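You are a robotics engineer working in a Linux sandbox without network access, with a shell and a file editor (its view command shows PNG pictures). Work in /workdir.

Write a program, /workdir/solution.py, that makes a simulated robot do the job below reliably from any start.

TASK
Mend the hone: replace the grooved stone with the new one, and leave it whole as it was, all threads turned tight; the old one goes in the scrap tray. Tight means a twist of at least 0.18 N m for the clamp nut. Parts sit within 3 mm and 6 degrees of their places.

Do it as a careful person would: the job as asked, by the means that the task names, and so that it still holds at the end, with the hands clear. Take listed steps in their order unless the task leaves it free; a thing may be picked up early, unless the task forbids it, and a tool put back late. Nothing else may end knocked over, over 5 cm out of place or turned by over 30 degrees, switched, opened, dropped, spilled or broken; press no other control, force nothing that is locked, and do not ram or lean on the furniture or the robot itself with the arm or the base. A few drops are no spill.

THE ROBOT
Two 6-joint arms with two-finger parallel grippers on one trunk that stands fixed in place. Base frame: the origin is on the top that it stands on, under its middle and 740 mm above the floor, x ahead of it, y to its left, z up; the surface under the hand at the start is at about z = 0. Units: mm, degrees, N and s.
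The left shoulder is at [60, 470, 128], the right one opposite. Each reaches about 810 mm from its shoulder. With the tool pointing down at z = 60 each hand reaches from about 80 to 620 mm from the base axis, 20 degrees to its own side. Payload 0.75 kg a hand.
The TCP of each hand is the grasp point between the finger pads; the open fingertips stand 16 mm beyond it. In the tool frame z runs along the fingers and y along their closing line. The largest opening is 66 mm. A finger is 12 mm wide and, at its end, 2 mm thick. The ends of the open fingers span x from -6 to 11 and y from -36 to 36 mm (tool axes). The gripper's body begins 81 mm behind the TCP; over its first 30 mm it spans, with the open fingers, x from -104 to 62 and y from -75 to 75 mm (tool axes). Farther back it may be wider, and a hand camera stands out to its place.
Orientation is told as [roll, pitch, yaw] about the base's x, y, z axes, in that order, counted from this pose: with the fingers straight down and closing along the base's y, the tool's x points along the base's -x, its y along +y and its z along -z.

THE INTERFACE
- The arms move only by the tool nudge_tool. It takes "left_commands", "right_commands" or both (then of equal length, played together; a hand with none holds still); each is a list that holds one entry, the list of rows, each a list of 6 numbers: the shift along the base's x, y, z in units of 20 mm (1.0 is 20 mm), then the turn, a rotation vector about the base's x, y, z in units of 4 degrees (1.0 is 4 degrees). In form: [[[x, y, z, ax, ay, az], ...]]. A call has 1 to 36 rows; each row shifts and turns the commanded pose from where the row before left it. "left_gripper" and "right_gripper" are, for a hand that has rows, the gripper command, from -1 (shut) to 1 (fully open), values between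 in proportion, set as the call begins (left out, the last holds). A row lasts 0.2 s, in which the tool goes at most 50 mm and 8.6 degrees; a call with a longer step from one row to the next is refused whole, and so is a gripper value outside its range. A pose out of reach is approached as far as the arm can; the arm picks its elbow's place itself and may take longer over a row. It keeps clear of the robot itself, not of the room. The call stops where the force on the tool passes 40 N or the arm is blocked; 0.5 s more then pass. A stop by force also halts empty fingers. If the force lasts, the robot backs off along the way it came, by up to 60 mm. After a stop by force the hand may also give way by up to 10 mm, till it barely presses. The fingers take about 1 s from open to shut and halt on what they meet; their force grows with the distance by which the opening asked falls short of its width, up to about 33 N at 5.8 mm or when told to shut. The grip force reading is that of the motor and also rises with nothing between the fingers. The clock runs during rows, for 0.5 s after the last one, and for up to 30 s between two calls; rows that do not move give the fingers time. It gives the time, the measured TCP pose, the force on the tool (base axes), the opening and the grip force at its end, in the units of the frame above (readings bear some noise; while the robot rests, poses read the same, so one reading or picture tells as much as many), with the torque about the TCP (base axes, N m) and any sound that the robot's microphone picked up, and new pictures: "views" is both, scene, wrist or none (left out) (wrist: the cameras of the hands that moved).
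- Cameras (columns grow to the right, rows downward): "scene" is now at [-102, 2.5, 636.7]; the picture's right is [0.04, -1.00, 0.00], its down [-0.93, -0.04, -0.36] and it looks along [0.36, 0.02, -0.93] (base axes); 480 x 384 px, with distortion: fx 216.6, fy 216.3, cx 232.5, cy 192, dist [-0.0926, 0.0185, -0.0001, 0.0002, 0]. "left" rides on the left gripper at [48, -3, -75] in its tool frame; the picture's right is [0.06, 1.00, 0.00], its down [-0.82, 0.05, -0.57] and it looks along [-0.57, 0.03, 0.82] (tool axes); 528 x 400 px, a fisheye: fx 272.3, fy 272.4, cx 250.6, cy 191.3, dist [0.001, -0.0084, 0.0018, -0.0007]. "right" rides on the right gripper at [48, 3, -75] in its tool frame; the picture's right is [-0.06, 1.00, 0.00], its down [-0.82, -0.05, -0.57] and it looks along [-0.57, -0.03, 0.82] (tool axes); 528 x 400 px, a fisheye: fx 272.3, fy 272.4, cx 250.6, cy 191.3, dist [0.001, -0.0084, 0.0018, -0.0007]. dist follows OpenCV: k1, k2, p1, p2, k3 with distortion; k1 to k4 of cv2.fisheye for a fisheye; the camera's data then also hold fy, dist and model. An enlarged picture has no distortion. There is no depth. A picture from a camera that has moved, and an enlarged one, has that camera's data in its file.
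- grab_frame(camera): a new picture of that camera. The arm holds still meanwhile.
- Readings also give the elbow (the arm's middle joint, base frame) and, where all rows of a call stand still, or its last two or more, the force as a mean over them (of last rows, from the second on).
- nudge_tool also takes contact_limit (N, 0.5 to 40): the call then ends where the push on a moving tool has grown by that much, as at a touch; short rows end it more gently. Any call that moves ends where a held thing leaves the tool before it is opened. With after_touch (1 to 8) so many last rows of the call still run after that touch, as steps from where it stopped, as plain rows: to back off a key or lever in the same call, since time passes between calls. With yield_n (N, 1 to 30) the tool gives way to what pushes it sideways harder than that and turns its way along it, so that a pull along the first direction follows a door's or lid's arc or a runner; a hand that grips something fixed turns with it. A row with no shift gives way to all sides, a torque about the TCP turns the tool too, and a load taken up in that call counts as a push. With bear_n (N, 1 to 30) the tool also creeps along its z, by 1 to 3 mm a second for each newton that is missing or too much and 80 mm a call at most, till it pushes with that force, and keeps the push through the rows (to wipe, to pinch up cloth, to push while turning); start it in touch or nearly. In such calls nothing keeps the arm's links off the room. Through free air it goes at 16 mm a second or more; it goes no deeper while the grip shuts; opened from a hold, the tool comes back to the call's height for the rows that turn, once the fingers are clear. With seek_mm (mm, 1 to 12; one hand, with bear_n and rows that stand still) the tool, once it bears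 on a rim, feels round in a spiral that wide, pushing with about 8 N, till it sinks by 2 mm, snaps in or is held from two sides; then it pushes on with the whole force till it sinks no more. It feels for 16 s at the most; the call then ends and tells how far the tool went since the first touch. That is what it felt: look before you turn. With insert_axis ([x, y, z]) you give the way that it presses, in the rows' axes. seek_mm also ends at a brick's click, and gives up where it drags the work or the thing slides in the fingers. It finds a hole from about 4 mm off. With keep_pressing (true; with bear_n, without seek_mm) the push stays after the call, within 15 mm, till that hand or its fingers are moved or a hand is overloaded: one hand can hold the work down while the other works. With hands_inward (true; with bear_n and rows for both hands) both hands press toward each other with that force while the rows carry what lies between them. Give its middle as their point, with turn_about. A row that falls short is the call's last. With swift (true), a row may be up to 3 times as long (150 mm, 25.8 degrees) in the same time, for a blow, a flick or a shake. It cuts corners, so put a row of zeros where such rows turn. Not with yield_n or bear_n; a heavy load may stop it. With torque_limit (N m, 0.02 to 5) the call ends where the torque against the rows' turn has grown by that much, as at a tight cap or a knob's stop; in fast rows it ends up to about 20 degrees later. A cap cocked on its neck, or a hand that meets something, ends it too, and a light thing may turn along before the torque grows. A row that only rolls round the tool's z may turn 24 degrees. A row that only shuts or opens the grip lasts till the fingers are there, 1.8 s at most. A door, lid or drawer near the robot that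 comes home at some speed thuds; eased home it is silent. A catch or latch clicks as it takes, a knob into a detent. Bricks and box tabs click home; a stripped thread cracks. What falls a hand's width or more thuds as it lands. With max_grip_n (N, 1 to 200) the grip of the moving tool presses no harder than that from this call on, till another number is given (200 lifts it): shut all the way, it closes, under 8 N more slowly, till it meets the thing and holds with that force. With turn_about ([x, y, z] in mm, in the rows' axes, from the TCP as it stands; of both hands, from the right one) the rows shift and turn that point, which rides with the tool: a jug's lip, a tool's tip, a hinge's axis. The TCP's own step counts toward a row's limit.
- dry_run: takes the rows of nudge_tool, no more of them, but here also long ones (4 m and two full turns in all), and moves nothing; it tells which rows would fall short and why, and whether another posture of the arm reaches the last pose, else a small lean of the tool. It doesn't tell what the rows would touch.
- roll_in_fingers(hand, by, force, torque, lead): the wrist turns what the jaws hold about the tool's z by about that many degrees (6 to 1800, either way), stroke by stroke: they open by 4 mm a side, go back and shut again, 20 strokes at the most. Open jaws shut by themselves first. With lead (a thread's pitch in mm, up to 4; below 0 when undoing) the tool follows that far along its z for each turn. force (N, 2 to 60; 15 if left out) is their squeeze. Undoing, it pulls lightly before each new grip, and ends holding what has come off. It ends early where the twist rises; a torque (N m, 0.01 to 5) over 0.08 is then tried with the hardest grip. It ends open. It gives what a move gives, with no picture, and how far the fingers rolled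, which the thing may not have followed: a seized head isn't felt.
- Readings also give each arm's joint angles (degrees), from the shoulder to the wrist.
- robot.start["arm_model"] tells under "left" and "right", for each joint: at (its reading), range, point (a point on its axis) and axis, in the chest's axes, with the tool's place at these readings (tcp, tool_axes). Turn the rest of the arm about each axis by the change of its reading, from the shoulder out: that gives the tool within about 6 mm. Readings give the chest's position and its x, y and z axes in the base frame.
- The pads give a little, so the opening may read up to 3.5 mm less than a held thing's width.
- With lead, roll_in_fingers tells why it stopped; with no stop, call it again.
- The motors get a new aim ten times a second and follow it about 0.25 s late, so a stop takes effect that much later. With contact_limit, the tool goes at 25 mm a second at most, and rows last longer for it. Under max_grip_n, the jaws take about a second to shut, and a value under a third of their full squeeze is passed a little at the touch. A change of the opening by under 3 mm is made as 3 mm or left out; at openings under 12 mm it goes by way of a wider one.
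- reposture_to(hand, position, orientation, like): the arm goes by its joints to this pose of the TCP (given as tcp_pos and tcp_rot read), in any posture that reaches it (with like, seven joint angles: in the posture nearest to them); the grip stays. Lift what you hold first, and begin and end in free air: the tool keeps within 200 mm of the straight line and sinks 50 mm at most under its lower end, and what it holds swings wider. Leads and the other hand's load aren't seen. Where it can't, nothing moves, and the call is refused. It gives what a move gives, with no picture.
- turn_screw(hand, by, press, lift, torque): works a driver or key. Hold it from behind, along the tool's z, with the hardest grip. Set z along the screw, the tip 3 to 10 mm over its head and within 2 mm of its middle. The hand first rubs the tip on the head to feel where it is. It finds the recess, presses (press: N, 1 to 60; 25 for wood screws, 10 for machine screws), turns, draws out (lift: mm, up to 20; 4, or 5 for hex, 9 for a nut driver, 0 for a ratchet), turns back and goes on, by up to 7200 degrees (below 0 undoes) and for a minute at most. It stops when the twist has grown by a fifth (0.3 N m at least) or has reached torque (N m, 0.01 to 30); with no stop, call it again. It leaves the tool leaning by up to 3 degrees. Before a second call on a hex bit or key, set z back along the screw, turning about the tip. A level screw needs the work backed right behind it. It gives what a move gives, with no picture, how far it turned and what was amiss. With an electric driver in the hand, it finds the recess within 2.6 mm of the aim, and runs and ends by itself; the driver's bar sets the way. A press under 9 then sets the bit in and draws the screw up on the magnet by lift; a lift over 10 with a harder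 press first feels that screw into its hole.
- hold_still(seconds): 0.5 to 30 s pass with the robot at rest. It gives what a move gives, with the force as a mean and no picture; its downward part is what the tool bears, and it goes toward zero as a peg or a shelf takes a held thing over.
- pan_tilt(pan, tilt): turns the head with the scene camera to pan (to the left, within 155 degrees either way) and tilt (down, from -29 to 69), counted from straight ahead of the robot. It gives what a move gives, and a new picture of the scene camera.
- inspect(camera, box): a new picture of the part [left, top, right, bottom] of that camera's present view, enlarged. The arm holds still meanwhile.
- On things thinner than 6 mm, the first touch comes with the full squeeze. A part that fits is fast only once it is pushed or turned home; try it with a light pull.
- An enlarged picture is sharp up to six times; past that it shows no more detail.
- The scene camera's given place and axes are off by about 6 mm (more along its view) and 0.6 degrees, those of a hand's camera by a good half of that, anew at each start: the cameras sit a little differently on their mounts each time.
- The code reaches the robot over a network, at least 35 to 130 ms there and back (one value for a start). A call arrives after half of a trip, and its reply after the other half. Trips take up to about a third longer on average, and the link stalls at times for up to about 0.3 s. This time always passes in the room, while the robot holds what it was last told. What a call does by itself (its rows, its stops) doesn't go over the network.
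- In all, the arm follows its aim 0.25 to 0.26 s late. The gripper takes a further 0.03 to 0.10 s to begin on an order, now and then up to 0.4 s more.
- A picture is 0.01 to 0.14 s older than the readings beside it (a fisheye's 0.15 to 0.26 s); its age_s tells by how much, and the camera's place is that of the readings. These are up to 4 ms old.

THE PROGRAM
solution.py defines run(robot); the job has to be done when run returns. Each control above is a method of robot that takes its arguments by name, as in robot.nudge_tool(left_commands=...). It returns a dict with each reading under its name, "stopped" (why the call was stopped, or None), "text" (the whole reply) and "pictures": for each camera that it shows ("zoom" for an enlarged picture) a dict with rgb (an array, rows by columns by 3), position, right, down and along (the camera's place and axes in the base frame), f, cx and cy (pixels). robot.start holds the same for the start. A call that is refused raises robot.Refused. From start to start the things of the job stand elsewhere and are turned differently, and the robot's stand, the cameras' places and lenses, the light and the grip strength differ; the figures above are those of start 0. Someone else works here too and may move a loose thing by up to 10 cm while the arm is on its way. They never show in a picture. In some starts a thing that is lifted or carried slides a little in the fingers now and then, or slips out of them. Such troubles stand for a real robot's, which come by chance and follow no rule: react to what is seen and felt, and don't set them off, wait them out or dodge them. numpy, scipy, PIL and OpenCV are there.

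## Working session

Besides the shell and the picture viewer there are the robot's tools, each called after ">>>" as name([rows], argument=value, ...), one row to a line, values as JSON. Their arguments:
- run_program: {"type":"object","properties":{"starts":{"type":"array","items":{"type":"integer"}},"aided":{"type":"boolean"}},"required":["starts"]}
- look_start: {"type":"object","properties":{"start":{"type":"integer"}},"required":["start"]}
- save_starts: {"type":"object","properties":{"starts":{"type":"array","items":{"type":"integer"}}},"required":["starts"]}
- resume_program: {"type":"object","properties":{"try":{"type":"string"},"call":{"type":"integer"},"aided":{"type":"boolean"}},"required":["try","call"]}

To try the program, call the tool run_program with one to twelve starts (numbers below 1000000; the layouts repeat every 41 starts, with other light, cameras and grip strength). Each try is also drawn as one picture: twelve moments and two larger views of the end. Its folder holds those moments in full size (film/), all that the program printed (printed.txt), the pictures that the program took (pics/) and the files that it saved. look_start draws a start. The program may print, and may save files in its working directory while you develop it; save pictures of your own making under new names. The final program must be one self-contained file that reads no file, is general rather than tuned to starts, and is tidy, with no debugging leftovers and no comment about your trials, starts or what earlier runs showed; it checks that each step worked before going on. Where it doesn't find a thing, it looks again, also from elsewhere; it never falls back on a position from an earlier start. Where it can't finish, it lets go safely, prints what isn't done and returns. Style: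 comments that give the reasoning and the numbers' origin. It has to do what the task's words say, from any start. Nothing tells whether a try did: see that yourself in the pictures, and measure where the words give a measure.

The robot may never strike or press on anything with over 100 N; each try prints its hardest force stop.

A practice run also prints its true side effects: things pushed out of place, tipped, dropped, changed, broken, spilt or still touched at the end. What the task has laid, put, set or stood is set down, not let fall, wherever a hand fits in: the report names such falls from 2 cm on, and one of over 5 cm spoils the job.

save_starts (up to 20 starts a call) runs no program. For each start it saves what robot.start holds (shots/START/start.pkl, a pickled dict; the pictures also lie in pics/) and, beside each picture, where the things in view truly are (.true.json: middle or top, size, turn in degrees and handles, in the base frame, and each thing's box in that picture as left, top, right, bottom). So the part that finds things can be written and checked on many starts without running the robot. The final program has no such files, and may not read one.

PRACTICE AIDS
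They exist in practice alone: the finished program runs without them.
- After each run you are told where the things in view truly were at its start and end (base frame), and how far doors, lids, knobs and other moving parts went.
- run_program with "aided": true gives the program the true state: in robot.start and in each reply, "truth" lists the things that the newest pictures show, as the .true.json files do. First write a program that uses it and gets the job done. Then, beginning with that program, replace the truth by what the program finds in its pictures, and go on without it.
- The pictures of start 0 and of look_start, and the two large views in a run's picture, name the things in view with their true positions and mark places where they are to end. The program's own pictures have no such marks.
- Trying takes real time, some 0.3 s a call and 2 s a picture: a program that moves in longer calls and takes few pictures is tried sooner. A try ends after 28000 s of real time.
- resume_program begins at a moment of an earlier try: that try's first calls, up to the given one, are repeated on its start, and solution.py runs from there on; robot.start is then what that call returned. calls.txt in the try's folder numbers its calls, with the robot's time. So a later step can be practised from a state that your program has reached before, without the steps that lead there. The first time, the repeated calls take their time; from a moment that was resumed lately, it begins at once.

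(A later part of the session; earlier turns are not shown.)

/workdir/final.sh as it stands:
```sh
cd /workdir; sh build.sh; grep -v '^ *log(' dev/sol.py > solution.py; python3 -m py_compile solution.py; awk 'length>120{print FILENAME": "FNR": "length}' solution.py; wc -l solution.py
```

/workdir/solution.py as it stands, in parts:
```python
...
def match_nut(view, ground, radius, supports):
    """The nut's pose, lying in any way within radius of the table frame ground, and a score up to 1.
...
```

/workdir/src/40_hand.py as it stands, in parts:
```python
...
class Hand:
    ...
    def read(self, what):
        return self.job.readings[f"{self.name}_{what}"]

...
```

```bash
cd /workdir && sed -n 860,1250p solution.py
```

```text
        for before, after in zip([self.aim] + aims, aims):
            step = gap(after, before)
            parts = int(np.ceil(max(norm(step[:3]) / 48, norm(step[3:]) / 8.4, 1)))   # a row's limits
            rows += [step / parts] * parts
        self.play(rows, opening)

    def go(self, *targets, step=30.0, opening=None, free=True):
        """Moves through the targets. Each joint's command leads by its lag, so that the tool
        arrives where it is sent. A move through free air learns from what it misses."""
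        poses = [self.tool]
        for target in targets:
            poses += self.path(poses[-1], self.within_reach(target), step)
        poses = [self.as_read(frame) for frame in poses]
        joints = stuck = self.joints
        slope = self.kinematics(joints)[1]
        way, aims = np.zeros(6), []
        for before, after in zip(poses, poses[1:]):
            joints = joints + np.linalg.solve(slope, gap(after, before))
            turns = np.abs(joints - stuck) > NEAR_ENOUGH
            way, stuck = np.where(turns, np.sign(joints - stuck), way), np.where(turns, joints, stuck)
            slope = self.kinematics(joints)[1]
            sag, friction = joint_lag(self.reach(after))
            aims.append(stepped(after, slope @ (sag + way * friction * self.friction)))
        # The arm gets time to arrive, and is then relieved, so that it stands still for pictures.
        dwell = 3 if norm(gap(poses[-1], poses[0])[:3]) > 9 else 2
        self.command(aims + aims[-1:] * dwell + [stepped(poses[-1], slope @ sag)], opening)
        if free and "out of reach" not in self.job.readings["text"]:
            miss = np.clip(gap(poses[-1], self.reading), [-6] * 3 + [-1.5] * 3, [6] * 3 + [1.5] * 3)
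            far = ramp(norm(gap(poses[-1], poses[0])[:3]), 10, 60)
            self.aim = stepped(self.aim, -(0.45 + 0.25 * far) * miss)
            short = way * np.linalg.solve(slope, miss) / friction
            self.friction = np.clip(self.friction + 0.3 * (1 - far) * short, 0.6, 1.4)

    def settle(self, target, across=0.5, along=1.5, tries=6, opening=None):
        """Repeats a move until the readings agree with the target, or something is in the way.
        Gives the shift that is left."""
        for _ in range(tries):
            before, miss = self.tool, gap(target, self.tool)
            level = abs(miss[2]) < along
            if level and norm(miss[:2]) < across and norm(miss[3:]) < max(0.6, across) and opening is None:
                break
            # The shoulder moves in jerks, so a height that will do is left alone.
            self.go(stepped(target, -miss * [0, 0, level, 0, 0, 0]),
                    step=30.0 if norm(miss[:3]) > 40 else 8.0, opening=opening)
            opening = None
            if norm(gap(target, self.tool)[:3]) > 5 and norm(gap(self.tool, before)[:3]) < 1.5:
                break
        return gap(target, self.tool)[:3]

    def height_over(self, frame):
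        return self.tool[2, 3] - frame[2, 3]

    def relax(self):
        self.go(self.tool, free=False)

    def tug(self):
        """Pulls up by 6 mm, which comes to about 14 N on a fixed thing; tells whether the hand rose."""
        before = self.tool
        self.go(raised(before, 6), step=3, free=False)
        if self.height_over(before) > 2:
            return True
        self.relax()
        return False

    def lower(self, target, start, end, up=(0, 0, 1), step=2.5):
        """Goes down from start to end (distances from target along up) in short steps, until something
        bears the hand; the soft arm presses with 10 to 15 N then. Gives the distance reached."""
        for distance in np.linspace(start, end, int(np.ceil((start - end) / step)) + 1)[1:]:
            self.go(pose(distance * np.array(up)) @ target, step=step, free=False)
            if gap(self.tool, target)[:3] @ up - distance > 3.5:
                self.relax()
                break
        return gap(self.tool, target)[:3] @ up

    def seek(self, force, width):
        """Presses straight down and feels round for the way in. Afterwards take_aim is due."""
        self.job.call("nudge_tool", bear_n=force, seek_mm=width, insert_axis=[0, 0, -1], **self.rows(np.zeros((3, 6))))

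    def roll(self, angle, step=23.5, **options):
        """Turns the last joint alone; a positive angle is anticlockwise from above."""
        count = int(np.ceil(abs(angle) / step))
        row = np.r_[0, 0, 0, -self.aim[:3, 2] * angle / max(count, 1)]
        return self.play([row] * count, **options)

    def swing(self, point, angles):
        """Turns the commanded pose about the true vertical through a point of the tool."""
        axis = self.as_read(pose(carry(self.aim, point)))
        self.command([axis @ flat(0, 0, 0, angle) @ inv(axis) @ self.aim for angle in angles])

    def grip(self, opening):
        self.play(np.zeros((1, 6)), opening)

    def look(self, box=None):
        reply = (self.robot.grab_frame(camera=self.name) if box is None
                 else self.robot.inspect(camera=self.name, box=box))
        view = View(reply["pictures"][self.name if box is None else "zoom"], self.tool @ self.mount)
        view.mask_fingers(self.tool, self.opening)
        return view

    def note_fingers(self):
        """The open fingers stand still in the picture while the room moves behind them. So the
        brightest that each pixel has been leaves them alone dark."""
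        picture = self.robot.grab_frame(camera=self.name)["pictures"][self.name]
        self.fingers = dict(picture, rgb=np.maximum(self.fingers["rgb"], picture["rgb"]))

    def calibrate(self):
        """Finds where the camera sits from how it sees its own fingers. The mount is off by
        some millimetres, most along the view, and by a third of a degree."""
        self.note_fingers()
        edges = [("dark",) + finger_outline(self.opening)]
        tool, share = fit(View(self.fingers, np.eye(4)), lambda _: edges, inv(self.mount),
                          [20, 20, 20, 1.2, 1.2, 1.2], (18, 8, 4, 3))
        if share < 0.72:
            raise Trouble(f"the {self.name} camera does not make out its fingers")
        self.mount = inv(tool)

# ---------------------------------------------------------------- the job

class Part:
    """A loose part. at is where it was last seen, in the terms of the hand that moves it."""

    def __init__(self, title, kind, colour, box, grasp, seat):
        self.title, self.kind, self.colour, self.box, self.seat = title, kind, colour, box, seat
        self.grasp = pose(grasp, DOWN)          # the tool's pose in the part's frame, held square
        self.lying = pose((0, 0, box[1][2]))    # its frame over that of the table under it
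        self.points = NUT_POINTS if kind == "nut" else box_points(box, 5)
        # Its width between the pads, gripped along its y or its z.
        self.widths = {1: 2 * (NUT_RADIUS if kind == "nut" else box[1][1]), 2: 2 * box[1][2]}
        # The turns that leave it as it was.
        turns = {"nut": [(0, 0, yaw) for yaw in range(0, 360, 5)], "stone": [(0, 0, 0), *180 * np.eye(3)],
                 "clamp": [(0, 0, 0), (180, 0, 0)]}[kind]
        self.alike = np.array([pose(axes=turn(vector)) for vector in turns])
        self.hand = None
        self.at = None
        self.in_hand = None                     # its pose in the tool's frame while it is held
        self.mounted = True                     # whether it sits in the hone
        self.missed = []                        # grasps that did not get hold of it

    def nearest(self, frame, axes):
        """Of the frames that describe the same lie, the one whose axes, z above all, come nearest to given ones."""
        frames = frame @ self.alike
        return frames[(frames[:, :3, :3] * axes * [1, 1, 3]).sum((1, 2)).argmax()]

    def bottom(self, frame):
        return carry(frame, self.points)[:, 2].min()

    def gripped_along(self):
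        """The axis whose width the opening tells, if any; the pads give by up to 3.5 mm."""
        return next((axis for axis, width in self.widths.items() if -4 < self.hand.opening - width < 0.8), None)

    def held_square(self):
        off = six_of(self.grasp @ self.in_hand)
        return abs(off[0]) < (4 if self.kind == "nut" else 9) and abs(off[2]) < 4.5 and norm(off[3:]) < 9


CARRY_HEIGHT = 102.0                            # of the tool; a held stone clears the stud by 15 mm
LOOK_DISTANCE = 32.0                            # before a grasp; the fingertips are then over the tray's rim
ROOMY_REACH = 195.0                             # nearer than 175 mm the gripper meets its own shoulder
FOUND = 0.35                                    # true matches score 0.6 and more, false ones under 0.2
FITS = 0.55                                     # the least share of an outline that must be seen
NUT_SEEN = 0.42                                 # the nut's edges score 0.45 to 0.9, other things under 0.4
NUT_HINTED = 0.33                               # a slanted or partly hidden view of it scores less
PITCH = 1.25                                    # of the stud's thread
NUT_TRAVEL = 8.0                                # from the nut's seat to the end of the thread
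NUT_OPENING = 38.0
LEAST_TORQUE = 0.29                             # N m as read: the 0.18 asked, 0.04 of wrist friction, and a margin
AIMED_TORQUE = 0.33                             # about the most that the pads hold on the knurl
ATTEMPTS, SEARCHES = 8, 3                       # for each step: in all, and whole searches for a missing part


class Job:
    def __init__(self, robot):
        self.robot, self.readings = robot, robot.start
        self.hands = [Hand(self, "left"), Hand(self, "right")]
        self.floor = Floor()
        # The fingertips, 16 mm beyond the tool's point, stay 3 mm over what nut and clamp lie on.
        self.nut = Part("nut", "nut", "grey", NUT, (0, 0, 12), NUT_SEAT)
        self.clamp = Part("clamp", "clamp", "red", CLAMP, (-3, 0, 12), CLAMP_SEAT)
        self.old = Part("grooved stone", "stone", "brown", STONE, (-3, 0, 11), STONE_SEAT)
        self.new = Part("new stone", "stone", "orange", STONE, (-3, 0, 11), STONE_SEAT)
        self.new.mounted = False
        self.rise = 0.0                         # of the nut over its seat, while it is on the stud
        self.parts = [self.nut, self.clamp, self.old, self.new]

    def call(self, name, **arguments):
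        self.readings = getattr(self.robot, name)(**arguments)
        return self.readings

    # ------------------------------------------------------------ looking

    def scene(self):
        view = View(self.robot.grab_frame(camera="scene")["pictures"]["scene"])
        self.floor.update(view)
        return view

    def find(self, title, pattern, view=None):
        """Searches the whole table with the scene camera, turning the head if need be."""
        for pan in (None, 25, -25, 0):
            if pan is not None:
                self.call("pan_tilt", pan=pan, tilt=68 - abs(pan) / 3)
            frame, score = search(view if view and pan is None else self.scene(), pattern, flat(150, 0), 480, 4.0)
            if score > FOUND:
                return frame
        raise Trouble(f"the {title} is not to be seen")

    def survey(self):
        for hand in self.hands:
            # The leaflet is 270 mm tall; the hands leave the camera's view over it.
            hand.go(pose(np.r_[hand.tool[:2, 3], 320], hand.tool[:3, :3]), free=False)
            hand.go(self.rest_pose(hand, 320), free=False)
            hand.take_aim()
            hand.note_fingers()
        view = self.scene()
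        self.hone = self.find("hone", HONE_PATTERN, view)
        self.tray = self.find("scrap tray", TRAY_PATTERN, view)
        self.new.at = self.find(self.new.title, (HALF_TURN, ringed("orange", STONE)), view)
        self.leaflet_room = self.floor.leaflet_room(
            self.floor.within(self.hone, PLATE, 30) | self.floor.within(self.tray, TRAY, 25)
            | self.floor.within(self.new.at, STONE, 25))
        self.near, self.far = sorted(self.hands, key=lambda hand: hand.reach(self.tray))
        for part in self.parts:
            part.hand = self.far if part is self.new else self.near
        # At the stone's height the arms keep the tool about 90 mm from the trunk's axis, going by readings
        # that may be 15 mm off. So near the trunk a stone is held off centre, just short of the seat's rails.
        for part in (self.old, self.new):
            part.seat = STONE_SEAT @ flat(0, 0, 0, self.facing(part.hand))
            along, _, _, middle = (self.hone @ part.seat)[:2].T
            if norm(middle) < 116:
                part.grasp = pose((-3 + 29 * np.sign(middle @ along), 0, 13), DOWN)

    def for_hand(self, hand, frame):
        """A frame from the scene camera, in a hand's terms."""
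        return pose(hand.hone[:3, 3] - self.hone[:3, 3]) @ frame

    def in_scene(self, hand, frame):
        return pose(self.hone[:3, 3] - hand.hone[:3, 3]) @ frame

    def fit_hone(self, hand, view, clamped=False, coarse=False):
        outline = hone_outline(view, clamped)
        guess = slide(view, outline, hand.hone, 6) if coarse else hand.hone
        tilt = 6 if clamped else 0.05           # the plate alone is too flat to tell its tilt
        frame, share = fit(view, outline, guess, [20, 20, 20, tilt, tilt, 6], (14, 8, 4, 3), hand.hone)
        if share > 0.6:
            hand.level_by(frame)
        return share > 0.6

    def meet_hone(self, hand, x, heights):
        """Lets a hand measure the hone, ever closer to the posture in which it will work there."""
        hand.hone, hand.slant = self.hone, np.zeros(3)
        self.travel(hand, self.at_hone(hand, x, 150))
        hand.calibrate()
        view = hand.look()
        hand.hone = search(view, HONE_PATTERN, hand.hone, 60)[0]
        seen = self.fit_hone(hand, view, clamped=True, coarse=True)
        for z in heights:
            if not seen:
                break
            hand.go(self.at_hone(hand, x, z))
            seen = self.fit_hone(hand, hand.look(), clamped=True)
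        if not seen:
            raise Trouble(f"the {hand.name} camera does not make out the hone")

    @staticmethod
    def fit_part(view, part, guess, spread):
        """Gives a part's pose near a guess, and the share of its outline that bears it out."""
        outline = part_outline(view, part)
        reaches = (36, 20, 10, 6) if view.lens["f"] > 800 else (14, 8, 4, 3)
        first = fit(view, outline, guess, spread, reaches)
        if first[1] > 0.75:
            return first
        second = fit(view, outline, slide(view, outline, guess, 7), spread, reaches, guess)
        return max(first, second, key=lambda result: result[1])

    def off_leaflet(self, hand, frame):
        return self.floor.at(self.leaflet_room, self.in_scene(hand, frame)[:3, 3]) > 0

    def spot_block(self, part, view, ground):
        """A stone's or the clamp's pose in a hand's picture: flat on the bare table, or as it has fallen."""
        found, score = search(view, (HALF_TURN, ringed(part.colour, part.box)), ground, 130, 2.5)
        if score > FOUND:
            # From afar the table tells a part's height and tilt better than its outline does.
            frame, share = self.fit_part(view, part, found @ part.lying, self.leeway(part, 0.05, 0.05))
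            if share > 0.8:
                return frame
        guesses = [frame for _, frame in match_block(view, part, ground, 200) if self.off_leaflet(part.hand, frame)]
        fits = [self.fit_part(view, part, guess, self.leeway(part, 12, 8)) for guess in guesses[:8]]
        return max([(None, FITS)] + fits, key=lambda result: result[1])[0]

    def nut_near(self, view, ground, radius, supports):
        """Enlarges a place in the near hand's picture; gives the nut's pose there, and its score."""
        view = self.near.look(view.box_around(ground[:3, 3] + [0, 0, 10], radius + 25))
        frame, score = match_nut(view, ground, radius, supports)
        return frame, score

    def spot_nut(self, view, ground):
        """The nut's likeliest pose in a hand's picture, which is gone through patch by patch from a place
        outward, and its score."""
        best = (None, NUT_HINTED)
        patches = sorted(((x, y) for x in range(-120, 121, 60) for y in range(-120, 121, 60)), key=norm)
        for place in (ground @ flat(x, y) for x, y in patches):
            table, seen = from_above(view, "table", plan_points(place, 40, 2.0, 10))
            if seen.mean() > 0.5 and (seen - table > 0.6).sum() > 20 and self.off_leaflet(self.near, place):
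                on_hone = inside(carry(inv(self.near.hone), place[:3, 3]), PLATE, 45)
                match = self.nut_near(view, place, 32, SUPPORTS if on_hone else (0,))
                best = max(best, match, key=lambda result: result[1])
                if best[1] > NUT_SEEN + 0.1:
                    break
        return best

    def look_for(self, part, place):
        """Looks down on a place with the part's hand; tells whether the part lies about there.
        What shows off the picture's middle, or only faintly, is looked at once more from over it."""
        hand = part.hand
        for _ in range(2):
            ground = hand.ground(place[:2, 3], yaw_of(place))
            # The camera looks inward, so the hand stands off to get a whole stone into the picture.
            over = self.handiest(hand, [ground @ flat(0, 0, 0, yaw) @ pose((25, 0, 115), DOWN)
                                        for yaw in range(0, 360, 15 if part is self.nut else 180)])
            over[:2, 3] *= max(1, (TRUNK_RADIUS + 55) / norm(over[:2, 3]))
            self.travel(hand, hand.drawn_out(over, ROOMY_REACH), OPEN)
            view = hand.look()
            if part is self.nut:
                place, score = self.spot_nut(view, ground)
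                sure = score > NUT_SEEN
            else:
                place, sure = self.spot_block(part, view, ground), True
            if place is None:
                return False
            if norm(gap(place, ground)[:2]) < 25:
                break
        if not sure:
            return False
        if part is self.clamp:
            ends = carry(place, [[(DOWEL_HOLE, 0, 0), (-DOWEL_HOLE, 0, 0)]]) + 5 * np.sign(place[2, 2]) * place[:3, 2]
            holed, plain = sample(view.image[..., 0], view.project(ends))[0]
            place = place @ flat(0, 0, 0, 180 * (holed > plain))
        part.at = place
        return True

    def glimpses(self, part):
        """Places on the table where the scene camera sees what may be the part."""
        self.rest(part.hand)
        view = self.scene()
        if part is self.nut:
            frames = self.floor.specks()
        else:
            frames = [frame for misfit, frame in match_block(view, part, flat(150, 0), 450) if misfit < 5]
        places = []
        for frame in (self.for_hand(part.hand, frame) for frame in frames):
            if (self.off_leaflet(part.hand, frame) and part.hand.reach(frame) < 700
                    and all(norm(gap(frame, place)[:2]) > 70 for place in places)):
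                places.append(frame)
        return sorted(places, key=lambda place: norm(gap(place, part.at)[:2]))[:4]

    def locate(self, part):
        """Finds a loose part: about where it was last seen, elsewhere on the table, on the hone or in the tray."""
        hand = part.hand
        if self.look_for(part, part.at):
            return
        for place in self.glimpses(part) + [self.for_hand(hand, self.tray), hand.hone, hand.hone @ STONE_SEAT]:
            if self.look_for(part, place):
                return
        raise Missing(f"the {part.title} is not to be found")

    @staticmethod
    def leeway(part, height, tilt):
        """The spread for fitting a loose part. The nut's outline says little about its height and
        tilt, and nothing about its turn."""
        if part.kind == "nut":
            return [20, 20, height / 3, 0.05, 0.05, 0.01]
        return [20, 20, height, tilt, tilt, 8]

    def measure_hold(self, part):
        """Measures where the part sits in the fingers. Tells whether that worked, as it does not for a
        block held by its edges or on its side, or a nut that hides its top."""
        hand, axis = part.hand, part.gripped_along()
        self.check_hold(part)
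        if axis is not None:
            # The pads centre a part and lie flat on it; it can only slide and pitch along them.
            normal = part.in_hand[:3, axis] * np.sign(part.in_hand[1, axis])
            squaring = Rotation.align_vectors([(0, 1, 0)], [normal])[0].as_matrix()
            part.in_hand = pose(part.in_hand[:3, 3] * [1, 0, 1], squaring @ part.in_hand[:3, :3])
        if axis != 1 or part is self.nut and tilt_of(part.grasp @ part.in_hand) > 15:
            return False
        view = hand.look({"nut": NUT_BOX, "clamp": NEAR_BOX}.get(part.kind))
        spread = [8, 1, 4, 0.05, 8, 0.01 if part.kind == "nut" else 0.5]
        frame, share = self.fit_part(view, part, hand.tool @ part.in_hand, spread)
        if share > FITS:
            part.in_hand = inv(hand.tool) @ frame
        return share > FITS
```

```bash
cd /workdir && sed -n 1250,1560p solution.py
```

```text
    def sight(self, part):
        """Measures the held part, and the hone too unless the part hides it."""
        hand = part.hand
        if not self.measure_hold(part):
            raise Trouble(f"the {part.title} sits askew in the fingers")
        if part.kind != "stone":
            view = hand.look(NEAR_BOX)
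            view.held = [(hand.tool @ part.in_hand, part.box)]
            self.fit_hone(hand, view)

    # ------------------------------------------------------------ moving about

    def rest_pose(self, hand, height):
        return flat(hand.shoulder[0] + 190, hand.shoulder[1] - 40 * hand.side, height, 180) @ pose(axes=DOWN)

    def rest(self, hand):
        if norm(gap(self.rest_pose(hand, 260), hand.tool)[:2]) > 15:
            self.travel(hand, self.rest_pose(hand, 260))

    def facing(self, hand):
        """The turn over the hone that brings a hand's camera to its shoulder's side."""
        return 180 * ((hand.shoulder - self.hone[:2, 3]) @ self.hone[:2, 0] < 0)

    def at_hone(self, hand, x, z, yaw=0):
        """A tool pose over the hone, turned by yaw from the way the hand faces there."""
        return hand.hone @ flat(x, 0, z, yaw + self.facing(hand)) @ pose(axes=DOWN)

    def held_by(self, hand):
        return next((part for part in self.parts if part.hand is hand and part.in_hand is not None), None)

    def travel(self, hand, target, opening=None):
        """Goes upright by way of the hone's long axis, which leads clear between leaflet and trunk."""
        ends, part = (hand.tool, target), self.held_by(hand)
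        height = hand.hone[2, 3] + CARRY_HEIGHT
        if part is not None:
            # What hangs lower than a stone held square, 24 mm, is carried so much higher.
            height += max([0] + [tool[2, 3] - part.bottom(tool @ part.in_hand) - 24
                                 for tool in (*ends, upright(target))])
        legs = []
        for end in ends:
            up = raised(end, max(height - end[2, 3], 0))
            legs.append([up, upright(up)])
            if norm(gap(*ends)[:2]) > 130:
                along = np.clip(carry(inv(hand.hone), end[:3, 3])[0], -290, 200)
                legs[-1].append(pose((*carry(hand.hone, (along, 0, 0))[:2], up[2, 3]), upright(up)[:3, :3]))
        hand.go(*legs[0], *legs[1][::-1], target, opening=opening)

    def headroom(self, hand, tool):
        """Whether at a pose the gripper's body is clear of table, leaflet and trunk, and the wrist in range."""
        tool = self.in_scene(hand, tool)
        body = carry(tool, GRIPPER_BODY)
        body[:, 0] -= LEAFLET_LEAN * body[:, 2]
        return (abs(hand.twist(tool)) < 166 and body[:, 2].min() > 9
                and np.abs(carry(tool, [(-80, 0, -81), (0, 0, -160)])[:, :2]).max(1).min() > TRUNK_RADIUS
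                and self.floor.at(self.leaflet_room, body).min() > 15)

    def awkwardness(self, hand, tool):
        """How far, in degrees, the wrist is rolled from the way it works at the hone."""
        return abs(hand.twist(tool) - hand.twist(self.at_hone(hand, 0, 0)))

    def handiest(self, hand, tools):
        return min(tools, key=lambda tool: self.awkwardness(hand, tool) + 200 * (not self.headroom(hand, tool)))

    def things_beside(self, part):
        """Frames and boxes of whatever else stands on the table, in the terms of the part's hand."""
        hand = part.hand
        things = [(hand.hone, box) for box in (PLATE, BLOCK, STUD)]
        things += [(self.for_hand(hand, self.tray), wall) for wall in TRAY_WALLS]
        things += [(flat(0, 0, 0, yaw), TRUNK_BAR) for yaw in range(0, 180, 45)]
        for other in self.parts:
            if other is not part and other.in_hand is None:
                at = other.hand.hone @ other.seat if other.mounted else other.at
                things.append((self.for_hand(hand, self.in_scene(other.hand, at)), other.box))
        return things

    @staticmethod
    def setting(part):
        """The tool's pose, at the origin of a table at height 0, that sets the held part down as
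        nearly upright as the gripper can lean with its body over the table."""
        right = righting(DOWN @ part.in_hand[:3, 2])
        for lean in np.linspace(min(norm(right), 48), 0, 25):
            tool = turned(pose(axes=DOWN), right * lean / (norm(right) + 1e-9))
            tips = carry(tool, finger_points(part.hand.opening))[:, 2].min()
            tool = raised(tool, -min(part.bottom(tool @ part.in_hand), tips))
            if carry(tool, GRIPPER_BODY)[:, 2].min() > 10:
                break
        return tool

    def free_spot(self, part):
        """A pose for the held part on bare table: near the hone, well within reach and off tall things."""
        hand, floor = part.hand, self.floor
        self.scene()
        bare = floor.bare & ~floor.within(self.tray, TRAY, 5)   # its steel walls mirror the table
        for frame, box in self.things_beside(part):
            bare &= ~floor.within(self.in_scene(hand, frame), box, 3)
        room = floor.room(bare)
        places = floor.points[::3, ::3].reshape(-1, 3)
        reach, way = norm(places[:, :2] - hand.shoulder, axis=1), norm(places - self.hone[:3, 3], axis=1)
        merit = 0.4 * np.minimum(floor.at(self.leaflet_room, places), 130) + 0.2 * np.minimum(reach, 280) - 0.1 * way
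        allowed = (reach > 220) & (reach < 520) & (way < 320) & (norm(places, axis=1) > 150) & (places[:, 0] > 10)
        places, merit, options = places[allowed], merit[allowed], []
        for yaw in range(0, 360, 15):
            tool = flat(0, 0, 0, yaw) @ self.setting(part)
            needed = np.vstack([carry(tool @ part.in_hand, part.points), carry(tool, finger_points(hand.opening + 15))]
                               + [point for point in carry(tool, GRIPPER_BODY) if point[2] < 70])
            clear = np.min([floor.at(room, places + point) for point in needed], axis=0)
            for place, value in zip(places[clear > 12], (merit + 2 * np.minimum(clear, 35))[clear > 12]):
                there = self.for_hand(hand, pose(place) @ tool)
                options.append((there, value - 0.15 * self.awkwardness(hand, there)))

        def roomy(tool):
            """It has to be gripped again there, the clamp with its holes toward the camera."""
            lie = tool @ part.in_hand
            again = flat(*lie[:3, 3], yaw_of(lie if part is self.clamp else tool)) @ part.grasp
            return self.headroom(hand, tool) and self.headroom(hand, again)

        options.sort(key=lambda option: -option[1])
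        spot = hand.first_reached(option for option in options if roomy(option[0]))
        if spot is None:
            raise Trouble("the table has no free place")
        return spot[0] @ part.in_hand

    # ------------------------------------------------------------ taking and putting

    @staticmethod
    def check_hold(part):
        if not part.hand.laden:
            raise Trouble(f"the {part.title} has left the fingers")

    def grasps(self, part):
        """Ways to grip a loose part as it lies, the best first: the tool's pose and its opening.
        Costs are reckoned in degrees by which the part would sit askew in the fingers."""
        hand, things = part.hand, self.things_beside(part)
        across = min(part.at[:3, 1], part.at[:3, 2], key=lambda axis: abs(axis[2]))
        first = np.degrees(np.arctan2(across[1], across[0]))
        leans = [(0, 0, 0)] + [lean * way for lean in (12, 24, 36) for way in circle((0, 0, 0), 1, 8, 0)[0]]
        shifts = [0] if part is self.nut else np.array([0, -0.35, 0.35, -0.7, 0.7]) * part.box[1][0]
        options = []
        for yaw, lean in ((yaw, lean) for yaw in range(0, 360, 15) for lean in leans):
            axes = turn((0, 0, first + yaw)) @ turn(lean) @ DOWN
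            lie = part.nearest(part.at, axes @ DOWN)
            fits = np.abs(axes[:, 1] @ lie[:3, :3])
            axis = 1 if fits[1] > fits[2] else 2
            skew = np.degrees(np.arccos(min(fits[axis], 1)))
            if skew > 31:
                continue
            askew = norm(turn_vector(lie[:3, :3].T @ axes @ DOWN))
            # Leaning, the pads' very tips have to meet the part's middle.
            offset = pose((-4, 0, -12)) if norm(lean) else pose(DOWN @ part.grasp[:3, 3])
            opening = part.widths[axis] + 12 + skew / 3
            fingers = np.vstack([finger_points(width) for width in np.linspace(part.widths[axis] + 2, opening, 3)])
            for shift in shifts:
                tool = pose(carry(part.at, (shift, 0, 0)), axes) @ offset
                tool = raised(tool, max(part.bottom(part.at) + 2.5 - carry(tool, fingers)[:, 2].min(), 0))
                pads = carry(inv(part.at) @ tool, (4, 0, 12))
                if abs(pads[0]) > 0.75 * part.box[1][0] or not self.headroom(hand, tool):
                    continue
                cost = (askew + 3 * skew + 0.2 * norm(lean) + 1.5 * abs(shift)
                        + self.hindrance(part, tool, fingers, things)
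                        + 0.1 * self.awkwardness(hand, tool)
                        + 8 * max(ROOMY_REACH - 9 - hand.reach(backed(tool, 85)), 0) + 8 * hand.overreach(tool)
                        + 60 * sum(ramp(norm(gap(tool, missed)), 30, 0) for missed in part.missed))
                options.append((tool, opening, cost))
        return sorted(options, key=lambda option: option[2])

    @staticmethod
    def hindrance(part, tool, fingers, things):
        """A cost for things that stand in the way of a grasp: of the fingers there and on their way
        in, of the gripper's body, or of the camera's last look."""
        over = backed(tool, LOOK_DISTANCE)
        points = np.vstack([carry(tool, fingers), carry(over, finger_points(OPEN)), carry(tool, GRIPPER_BODY)])
        margins = np.r_[np.zeros(len(points) - len(GRIPPER_BODY)), np.full(len(GRIPPER_BODY), 12)]
        eye, sights = (over @ part.hand.mount)[:3, 3], carry(part.at, 0.8 * part.points)
        crowding, hidden = 0, np.zeros(len(sights), bool)
        for frame, box in things:
            crowding += ramp(box_distance(carry(inv(frame), points), box) - margins, 3, -5).sum()
            hidden |= screened(eye, sights, frame, box, 0)
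        return 12 * crowding + 80 * ramp(hidden.mean(), 0.2, 0.7)

    def look_again(self, part):
        """Measures a loose part from just over it; gives how it has to be moved in the mind, or None."""
        hand = part.hand
        view = hand.look()
        if part is not self.nut:
            frame, share = self.fit_part(view, part, part.at, self.leeway(part, 6, 2))
            return frame @ inv(part.at) if share > FITS else None
        frame, score = self.nut_near(view, flat(*part.at[:2, 3], part.bottom(part.at)), 14, (-7, 0, 7))
        if score < NUT_SEEN or frame[:3, 2] @ part.at[:3, 2] < 0.85:
            return None
        return pose(gap(frame, part.at)[:3])

    def approach(self, part):
        """Brings the open hand just over a loose part, following it if it is moved meanwhile.
        Gives the grasp."""
        hand = part.hand
        for _ in range(4):
            self.locate(part)
            # Nearer to the shoulder than planned the arm must still not meet itself.
            choice = hand.first_reached((hand.drawn_in(tool, 9), tool, opening)
                                        for tool, opening, _ in self.grasps(part))
            if choice is None:
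                raise Missing(f"the {part.title} lies out of the hand's reach")
            _, grasp, opening = choice
            self.travel(hand, backed(grasp, 50))
            hand.settle(backed(grasp, LOOK_DISTANCE), across=1.5, along=3)
            change = self.look_again(part)
            if change is not None:
                part.at, grasp = change @ part.at, change @ grasp
                hand.settle(backed(grasp, 30), across=0.8, along=3, opening=opening)
                return grasp
            part.missed.append(grasp)
        raise Trouble(f"the hand does not get over the {part.title}")

    def pick(self, part):
        """Grips a part, on the hone or wherever it lies, and lifts it."""
        hand = part.hand
        if part.mounted:
            self.travel(hand, self.at_hone(hand, (part.seat @ part.grasp)[0, 3], CARRY_HEIGHT), OPEN)
            self.fit_hone(hand, hand.look())
            part.at = hand.hone @ part.seat
            grasp = part.at @ part.grasp
            hand.settle(backed(grasp, 25), across=1.0, along=3, opening=part.widths[1] + 14)
            short = norm(hand.settle(grasp, across=0.6, along=2))
        else:
            grasp = self.approach(part)
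            short = hand.lower(grasp, 30, 0, up=-grasp[:3, 2], step=4)
        part.missed.append(grasp)
        if short > 6:
            raise Trouble(f"the fingers do not get down beside the {part.title}")
        hand.grip(0)
        if not any(-4 < hand.opening - width < 8 for width in part.widths.values()):
            raise Trouble(f"the fingers closed to {hand.opening:.0f} mm, not on the {part.title}")
        part.in_hand = part.nearest(inv(hand.tool) @ part.at, DOWN)
        part.mounted, part.missed = False, []
        hand.go(raised(hand.tool, max(CARRY_HEIGHT - hand.height_over(hand.hone), 30)), step=6)

    def take(self, part):
        """Ends with a part held square. One that can only be gripped askew is set down in the open,
        turned toward upright as far as the gripper can lean, and gripped anew."""
        for _ in range(5):
            if part.in_hand is None:
                self.pick(part)
            if self.measure_hold(part) and part.held_square():
                return
            self.put_down(part)
        raise Trouble(f"the {part.title} does not come to sit square in the fingers")

    def let_go(self, part):
        hand = part.hand
        part.at, part.in_hand = hand.tool @ part.in_hand, None
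        hand.grip(hand.opening + 15)
        hand.go(backed(hand.tool, 35), step=10)

    def put(self, part, lie, clearance, doubt):
        """Sets a part down by feel, from a clearance over the pose lie; it has to come to rest within
        doubt of that height."""
        hand = part.hand
        self.travel(hand, raised(lie @ inv(part.in_hand), clearance + 25))
        self.measure_hold(part)
        target = lie @ inv(part.in_hand)
        hand.settle(raised(target, clearance), across=2.0, along=2.0)
        height = hand.lower(target, clearance, -doubt - 7)
        self.check_hold(part)
        if abs(height) > doubt:
            raise Trouble(f"the {part.title} finds no flat place to lie")
        self.let_go(part)

    def put_down(self, part):
        # The table's height is known to about 8 mm, that of a part held askew less well.
        doubt = 11 if part.held_square() else 22
        self.put(part, self.free_spot(part), doubt + 1, doubt)

    def on_stud(self):
        """Whether the nut is on its stud; if that is in doubt, it is looked for."""
        nut = self.nut
        if not nut.mounted:
            self.locate(nut)
            off = carry(inv(self.near.hone @ NUT_SEAT), nut.at[:3, 3])
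            nut.mounted = norm(off[:2]) < 4 and off[2] > -6 and tilt_of(nut.at) < 10
            self.rise = np.clip(off[2], 0, NUT_TRAVEL)
        return nut.mounted

    def set_aside(self, part):
        """Takes a part off the hone; one that has fallen beside it may stay there."""
        if part is self.nut and self.on_stud():
            self.unscrew()
        elif not part.mounted:
            self.locate(part)
            place = self.in_scene(part.hand, part.at)[:3, 3]
            if not (inside(carry(inv(self.hone), place), PLATE, 45) or inside(carry(inv(self.tray), place), TRAY, 15)):
                return
        if part.in_hand is None:
            self.pick(part)
        self.measure_hold(part)
        self.put_down(part)

    def scrapped(self):
        """Looks whether the grooved stone lies in the tray."""
        self.rest(self.near)
        view = self.scene()
        self.tray = search(view, (HALF_TURN, ringed("solid", TRAY)), self.tray, 130)[0]
        frame, score = search(view, (HALF_TURN, ringed("brown", STONE, "not brown")), self.tray @ flat(0, 0, 15), 60)
        ends = carry(inv(self.tray) @ frame, [(-60, 0, 0), (60, 0, 0)])
        return score > FOUND and (np.abs(ends[:, :2]) < TRAY[1][:2]).all()

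    def scrap(self):
        hand, part = self.near, self.old
        if not part.mounted and self.scrapped():
            return
        self.take(part)
```

```bash
cd /workdir && sed -n 1560,1840p solution.py
```

```text
        self.take(part)
        tray, score = search(self.scene(), TRAY_PATTERN, self.tray, 130)
        if score < 0.7:
            self.rest(hand)
            tray = self.find("scrap tray", TRAY_PATTERN)
        self.tray = tray
        lie = self.for_hand(hand, tray) @ flat(0, 0, TRAY_FLOOR) @ part.lying
        tool = self.handiest(hand, [lie @ flat(0, 0, 0, yaw) @ part.grasp for yaw in (0, 180)])
        self.put(part, tool @ inv(part.grasp), 28, 11)
        if not self.scrapped():
            raise Trouble("the grooved stone is not in the tray")

    # ------------------------------------------------------------ mounting

    @staticmethod
    def off_seat(part, seat):
        return six_of(inv(part.hand.hone @ seat) @ part.hand.tool @ part.in_hand)

    def align(self, part, seat, hover):
        """Brings a held part to hover mm over a seat; gives the tool's pose for the seated part."""
        hand = part.hand
        self.travel(hand, raised(hand.hone @ seat @ inv(part.in_hand), hover + 8))
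        for _ in range(4):
            before = hand.hone @ seat @ inv(part.in_hand)
            hand.settle(raised(before, hover), across=0.4)
            self.sight(part)
            target = hand.hone @ seat @ inv(part.in_hand)
            if norm(gap(target, before)) < 1.0:
                break
        hand.settle(raised(target, hover), across=0.4)
        return target

    def press_home(self, part):
        hand = part.hand
        hand.seek(10, 3)
        try:
            self.sight(part)
            off = self.off_seat(part, part.seat)
        finally:
            hand.take_aim()
            hand.relax()
        if off[2] > 4 or norm(off[3:5]) > 3.5:
            raise Trouble(f"the {part.title} stops {off[2]:.0f} mm short of its seat")
        self.let_go(part)
        if not self.seated(part):
            raise Trouble(f"the {part.title} does not sit in its place")

    def seated(self, part):
        """Looks from above whether a part that was let go sits in its place, within the task's 3 mm and 6 degrees."""
        hand = part.hand
        self.travel(hand, self.at_hone(hand, part.seat[0, 3], CARRY_HEIGHT), OPEN)
        view = hand.look()
        self.fit_hone(hand, view)
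        frame, share = self.fit_part(view, part, hand.hone @ part.seat, [8, 8, 8, 1, 5, 5])
        off = six_of(inv(hand.hone @ part.seat) @ frame)
        part.mounted = share > FITS and norm(off[:2]) < 3 and abs(off[2]) < 5 and norm(off[3:]) < 6
        return part.mounted

    def mount_stone(self):
        hand, part = self.far, self.new
        self.rest(self.near)
        if part.mounted and self.seated(part):
            return
        self.take(part)
        # The block's top comes first, 26 mm over the seat; the stone passes it 2 mm clear.
        target = self.align(part, flat(-2, 0) @ part.seat, 31)
        hand.go(raised(target, 20), step=4)
        hand.settle(raised(hand.hone @ flat(0.5, 0) @ part.seat @ inv(part.in_hand), 15), tries=3)
        self.press_home(part)

    def mount_clamp(self):
        part = self.clamp
        self.rest(self.far)
        if part.mounted and self.seated(part):
            return
        self.take(part)
        self.align(part, part.seat, 28)
        self.press_home(part)

    # ------------------------------------------------------------ the nut

    def stroke_range(self):
        """How far the gripper may turn over the stud, each way."""
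        ends = []
        for way in (-15, 15):
            yaw = 0
            while abs(yaw) < 165 and self.headroom(self.near, self.at_hone(self.near, 0, 70, yaw + way)):
                yaw += way
            ends.append(yaw)
        return ends

    def nut_yaw(self):
        """The gripper's turn over the stud, in the terms of at_hone."""
        return -yaw_of(inv(self.at_hone(self.near, 0, 0)) @ self.near.tool)

    def over_nut(self):
        """Brings the open hand over the nut on its stud, unless it is there already."""
        hand = self.near
        if norm(gap(self.at_hone(hand, 0, 80), hand.tool)[:3]) > 12:
            self.travel(hand, self.at_hone(hand, 0, CARRY_HEIGHT), OPEN)
            self.fit_hone(hand, hand.look())
            hand.settle(self.at_hone(hand, 0, 95), opening=NUT_OPENING)

    def grip_nut(self, yaw, aside=0.0):
        hand = self.near
        hand.roll(yaw - self.nut_yaw())
        hand.settle(self.at_hone(hand, 0, (NUT_SEAT @ self.nut.grasp)[2, 3] + self.rise, yaw) @ pose((-aside, 0, 0)))
        hand.grip(0)
        if self.nut.gripped_along() != 1:
            raise Trouble(f"the fingers closed to {hand.opening:.0f} mm, not on the nut")

    def gauge_nut(self, expected):
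        """Measures how high the gripped nut stands on the stud, which is expected to be about so much."""
        hand, nut = self.near, self.nut
        middle = carry(inv(hand.tool) @ hand.hone @ NUT_SEAT, (0, 0, expected))
        nut.in_hand = pose(middle * [1, 0, 1], DOWN)
        self.measure_hold(nut)
        self.rise = self.off_seat(nut, NUT_SEAT)[2]

    def release_nut(self):
        self.nut.in_hand = None
        self.near.grip(NUT_OPENING)

    def nut_lifts(self):
        """Tugs at the gripped nut; the picture tells a nut that rises from fingers that slide."""
        hand, before, rise = self.near, self.near.tool, self.rise
        if not hand.tug():
            return False
        self.gauge_nut(rise + hand.height_over(before))
        if self.rise > rise + 1.5:
            return True
        hand.relax()
        return False

    def unscrew(self):
        hand, nut = self.near, self.nut
        first, last = self.stroke_range()
        self.over_nut()
        for _ in range(0, 12 * 360, last - first):
            self.grip_nut(first)
            hand.roll(last - first)
            self.gauge_nut(min(self.rise + PITCH * (last - first) / 360, NUT_TRAVEL))
            if self.rise > NUT_TRAVEL - 2 and self.nut_lifts():
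                nut.mounted = False
                hand.go(raised(hand.tool, 20), step=5)
                hand.roll(-last)
                return
            self.release_nut()
        raise Trouble("the nut does not come off")

    def start_nut(self):
        """Sets the nut on the stud and turns it, pressing lightly, until a tug finds the thread caught."""
        hand, nut = self.near, self.nut
        self.take(nut)
        for _ in range(4):
            seat = inv(hand.hone) @ self.at_hone(hand, 0, NUT_SEAT[2, 3]) @ pose(axes=DOWN)
            hand.lower(self.align(nut, seat, 14), 14, 2)
            self.sight(nut)
            off = self.off_seat(nut, seat)
            if norm(off[:2]) > 1.8 or off[2] > NUT_TRAVEL + 1.5 or norm(off[3:5]) > 4:
                raise Trouble("the nut misses the stud")
            hand.go(raised(hand.tool, -3.5), free=False)
            hand.swing(nut.in_hand[:3, 3], np.linspace(0, max(self.stroke_range()[0], -60), 9)[1:])
            self.gauge_nut(off[2])
            if not self.nut_lifts():
                nut.mounted = True
                self.release_nut()
                return
        raise Trouble("the thread does not catch")

    def mount_nut(self):
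        hand = self.near
        if not self.on_stud():
            self.start_nut()
        first, last = self.stroke_range()
        self.over_nut()
        for _ in range(0, 12 * 360, last - first):
            self.grip_nut(last)
            snug = hand.roll(first - last, step=12, torque_limit=0.12)
            if snug:
                hand.relax()
            self.gauge_nut(max(self.rise - PITCH * (last - self.nut_yaw()) / 360, 0))
            self.release_nut()
            if snug and self.rise < 2:
                return
        raise Trouble("the nut does not come to its seat")

    def tighten(self):
        """Turns on in small steps, reading the twist at rest, until it is ample or the pads slip."""
        hand, peak = self.near, 0.0
        self.over_nut()
        # The pads hold best 2.5 mm off the tool's point, where they are widest.
        self.grip_nut(min(self.stroke_range()[1], 45), aside=2.5)
        for _ in range(25):
            hand.swing((2.5, 0, 0), [-3])
            torques = [hand.read("torque")[2]]
            torques += [self.call("hold_still", seconds=0.5)[f"{hand.name}_torque"][2] for _ in range(3)]
            if self.nut.gripped_along() != 1:
                break
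            peak = max(peak, np.mean(torques))
            if peak > AIMED_TORQUE or peak > LEAST_TORQUE and np.mean(torques) < peak - 0.05:
                break
        hand.relax()
        self.release_nut()
        if peak <= LEAST_TORQUE:
            raise Trouble("the fingers slip before the nut is tight")
        print(f"The nut bore a twist of {peak:.2f} N m, as read.")
        hand.go(raised(hand.tool, 40))

    # ------------------------------------------------------------ the whole

    def prepare(self):
        self.survey()
        self.meet_hone(self.far, (self.new.seat @ self.new.grasp)[0, 3], (120, 90, 66))
        self.rest(self.far)
        self.new.at = self.for_hand(self.far, self.new.at @ self.new.lying)
        self.meet_hone(self.near, 0, (120, 90))

    def recover(self):
        """After a trouble: eases and lifts the hands, and sets down what they still hold."""
        for hand in self.hands:
            if hand.hone is None or hand.tool[2, 3] > 200 and hand.opening > 40:
                continue
            hand.take_aim()
            hand.relax()
            part = self.held_by(hand)
            if part is not None and hand.laden:
                if hand.tug():
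                    self.put_down(part)
                    continue
                part.mounted = True
            if part is not None:
                part.at, part.in_hand = hand.tool @ part.in_hand, None
            if hand.shut:
                hand.grip(max(hand.opening + 12, NUT_OPENING))
            hand.go(backed(hand.tool, max(CARRY_HEIGHT - hand.height_over(hand.hone), 0)), step=10)

    def steps(self):
        return [("find the things", self.prepare),
                ("take the nut off", lambda: self.set_aside(self.nut)),
                ("take the clamp off", lambda: self.set_aside(self.clamp)),
                ("scrap the grooved stone", self.scrap),
                ("lay the new stone in", self.mount_stone),
                ("put the clamp on", self.mount_clamp),
                ("screw the nut on", self.mount_nut),
                ("tighten the nut", self.tighten),
                ("see that the grooved stone is still in the tray", self.scrap)]

    def carry_out(self, title, step):
        """Tries a step until it works; tells whether it did."""
        searches = 0
        for attempt in range(ATTEMPTS):
            try:
                if attempt:
                    self.recover()
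                step()
                return True
            except (Trouble, self.robot.Refused) as trouble:
                print(f"Trying to {title}: {trouble}.")
                searches += isinstance(trouble, Missing)
                if searches == SEARCHES:
                    break
        return False

    def withdraw(self):
        """Leaves the hands empty and clear of the work."""
        self.recover()
        for hand in self.hands:
            if hand.hone is not None:
                self.rest(hand)


def run(robot):
    job = Job(robot)
    undone = job.steps()
    while undone and job.carry_out(*undone[0]):
        undone.pop(0)
    if not job.carry_out("take the hands clear", job.withdraw):
        undone.append(("take the hands clear", job.withdraw))
    print("Not done: " + "; ".join(title for title, _ in undone) + "." if undone else "The hone is mended.")
```

```bash
cd /workdir && grep -n "Sizes are measured" -r src && grep -n -A4 "def nut_near" src/*.py && grep -n -A3 "frame, score = match_nut" src/*.py; tail -c 120 src/4*.py | cat -A | tail -4; ls src; cat build.sh
```

```text
src/20_model.py:2:# Sizes are measured from camera pictures. Boxes are (lowest corner, highest corner).
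src/50_job.py:173:    def nut_near(self, view, ground, radius, supports):
src/50_job.py-174-        """Enlarges a place in the near hand's picture; gives the nut's pose there, and its score."""
src/50_job.py-175-        view = self.near.look(view.box_around(ground[:3, 3] + [0, 0, 10], radius + 25))
src/50_job.py-176-        frame, score = match_nut(view, ground, radius, supports)
src/50_job.py-177-        log("    nut", (frame[:3, 3] - [0, 0, self.near.hone[2, 3]]).round(1), frame[:3, 2].round(2), round(score, 2))
src/50_job.py:176:        frame, score = match_nut(view, ground, radius, supports)
src/50_job.py-177-        log("    nut", (frame[:3, 3] - [0, 0, self.near.hone[2, 3]]).round(1), frame[:3, 2].round(2), round(score, 2))
src/50_job.py-178-        return frame, score
src/50_job.py-179-
.72:$
            raise Trouble(f"the {self.name} camera does not make out its fingers")$
        self.mount = inv(tool)$
$
00_head.py
10_geo.py
20_model.py
30_view.py
35_search.py
40_hand.py
50_job.py
cd /workdir; cat src/*.py > dev/sol.py
```

```bash
cd /workdir && python3 - <<'E'
import re
p='src/20_model.py'; s=open(p).read()
s=s.replace("# Sizes are measured from camera pictures. Boxes are (lowest corner, highest corner).",
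"# The loose parts and the tray have their nominal sizes; all else is measured from camera pictures.\n# Boxes are (lowest corner, highest corner).")
open(p,'w').write(s)
p='src/50_job.py'; s=open(p).read()
s=re.sub(r'        frame, score = match_nut\(view, ground, radius, supports\)\n        log\(.*\n        return frame, score\n','        return match_nut(view, ground, radius, supports)\n',s)
open(p,'w').write(s)
p='src/40_hand.py'; s=open(p).read()
s=s.rstrip('\n')+'\n\n\n'
open(p,'w').write(s)
E
sh final.sh && python3 dev/unused.py | head -2; grep -n -B3 -- "-- the job" solution.py; python3 - <<'E'
import ast
src=open('/workdir/solution.py').read()
t=ast.parse(src)
# look for assignments whose names are never read in the same function (leftovers of removed logging)
for f in ast.walk(t):
    if isinstance(f,ast.FunctionDef):
        st={n.id for n in ast.walk(f) if isinstance(n,ast.Name) and isinstance(n.ctx,ast.Store)}
        ld={n.id for n in ast.walk(f) if isinstance(n,ast.Name) and isinstance(n.ctx,ast.Load)}
        u=st-ld-{'_'}
        if u: print(f.name,u)
E
cp solution.py sol_B.py
```

```text
1840 solution.py
once: []
unknown: set()
975-        self.mount = inv(tool)
976-
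977-
978:# ---------------------------------------------------------------- the job
```

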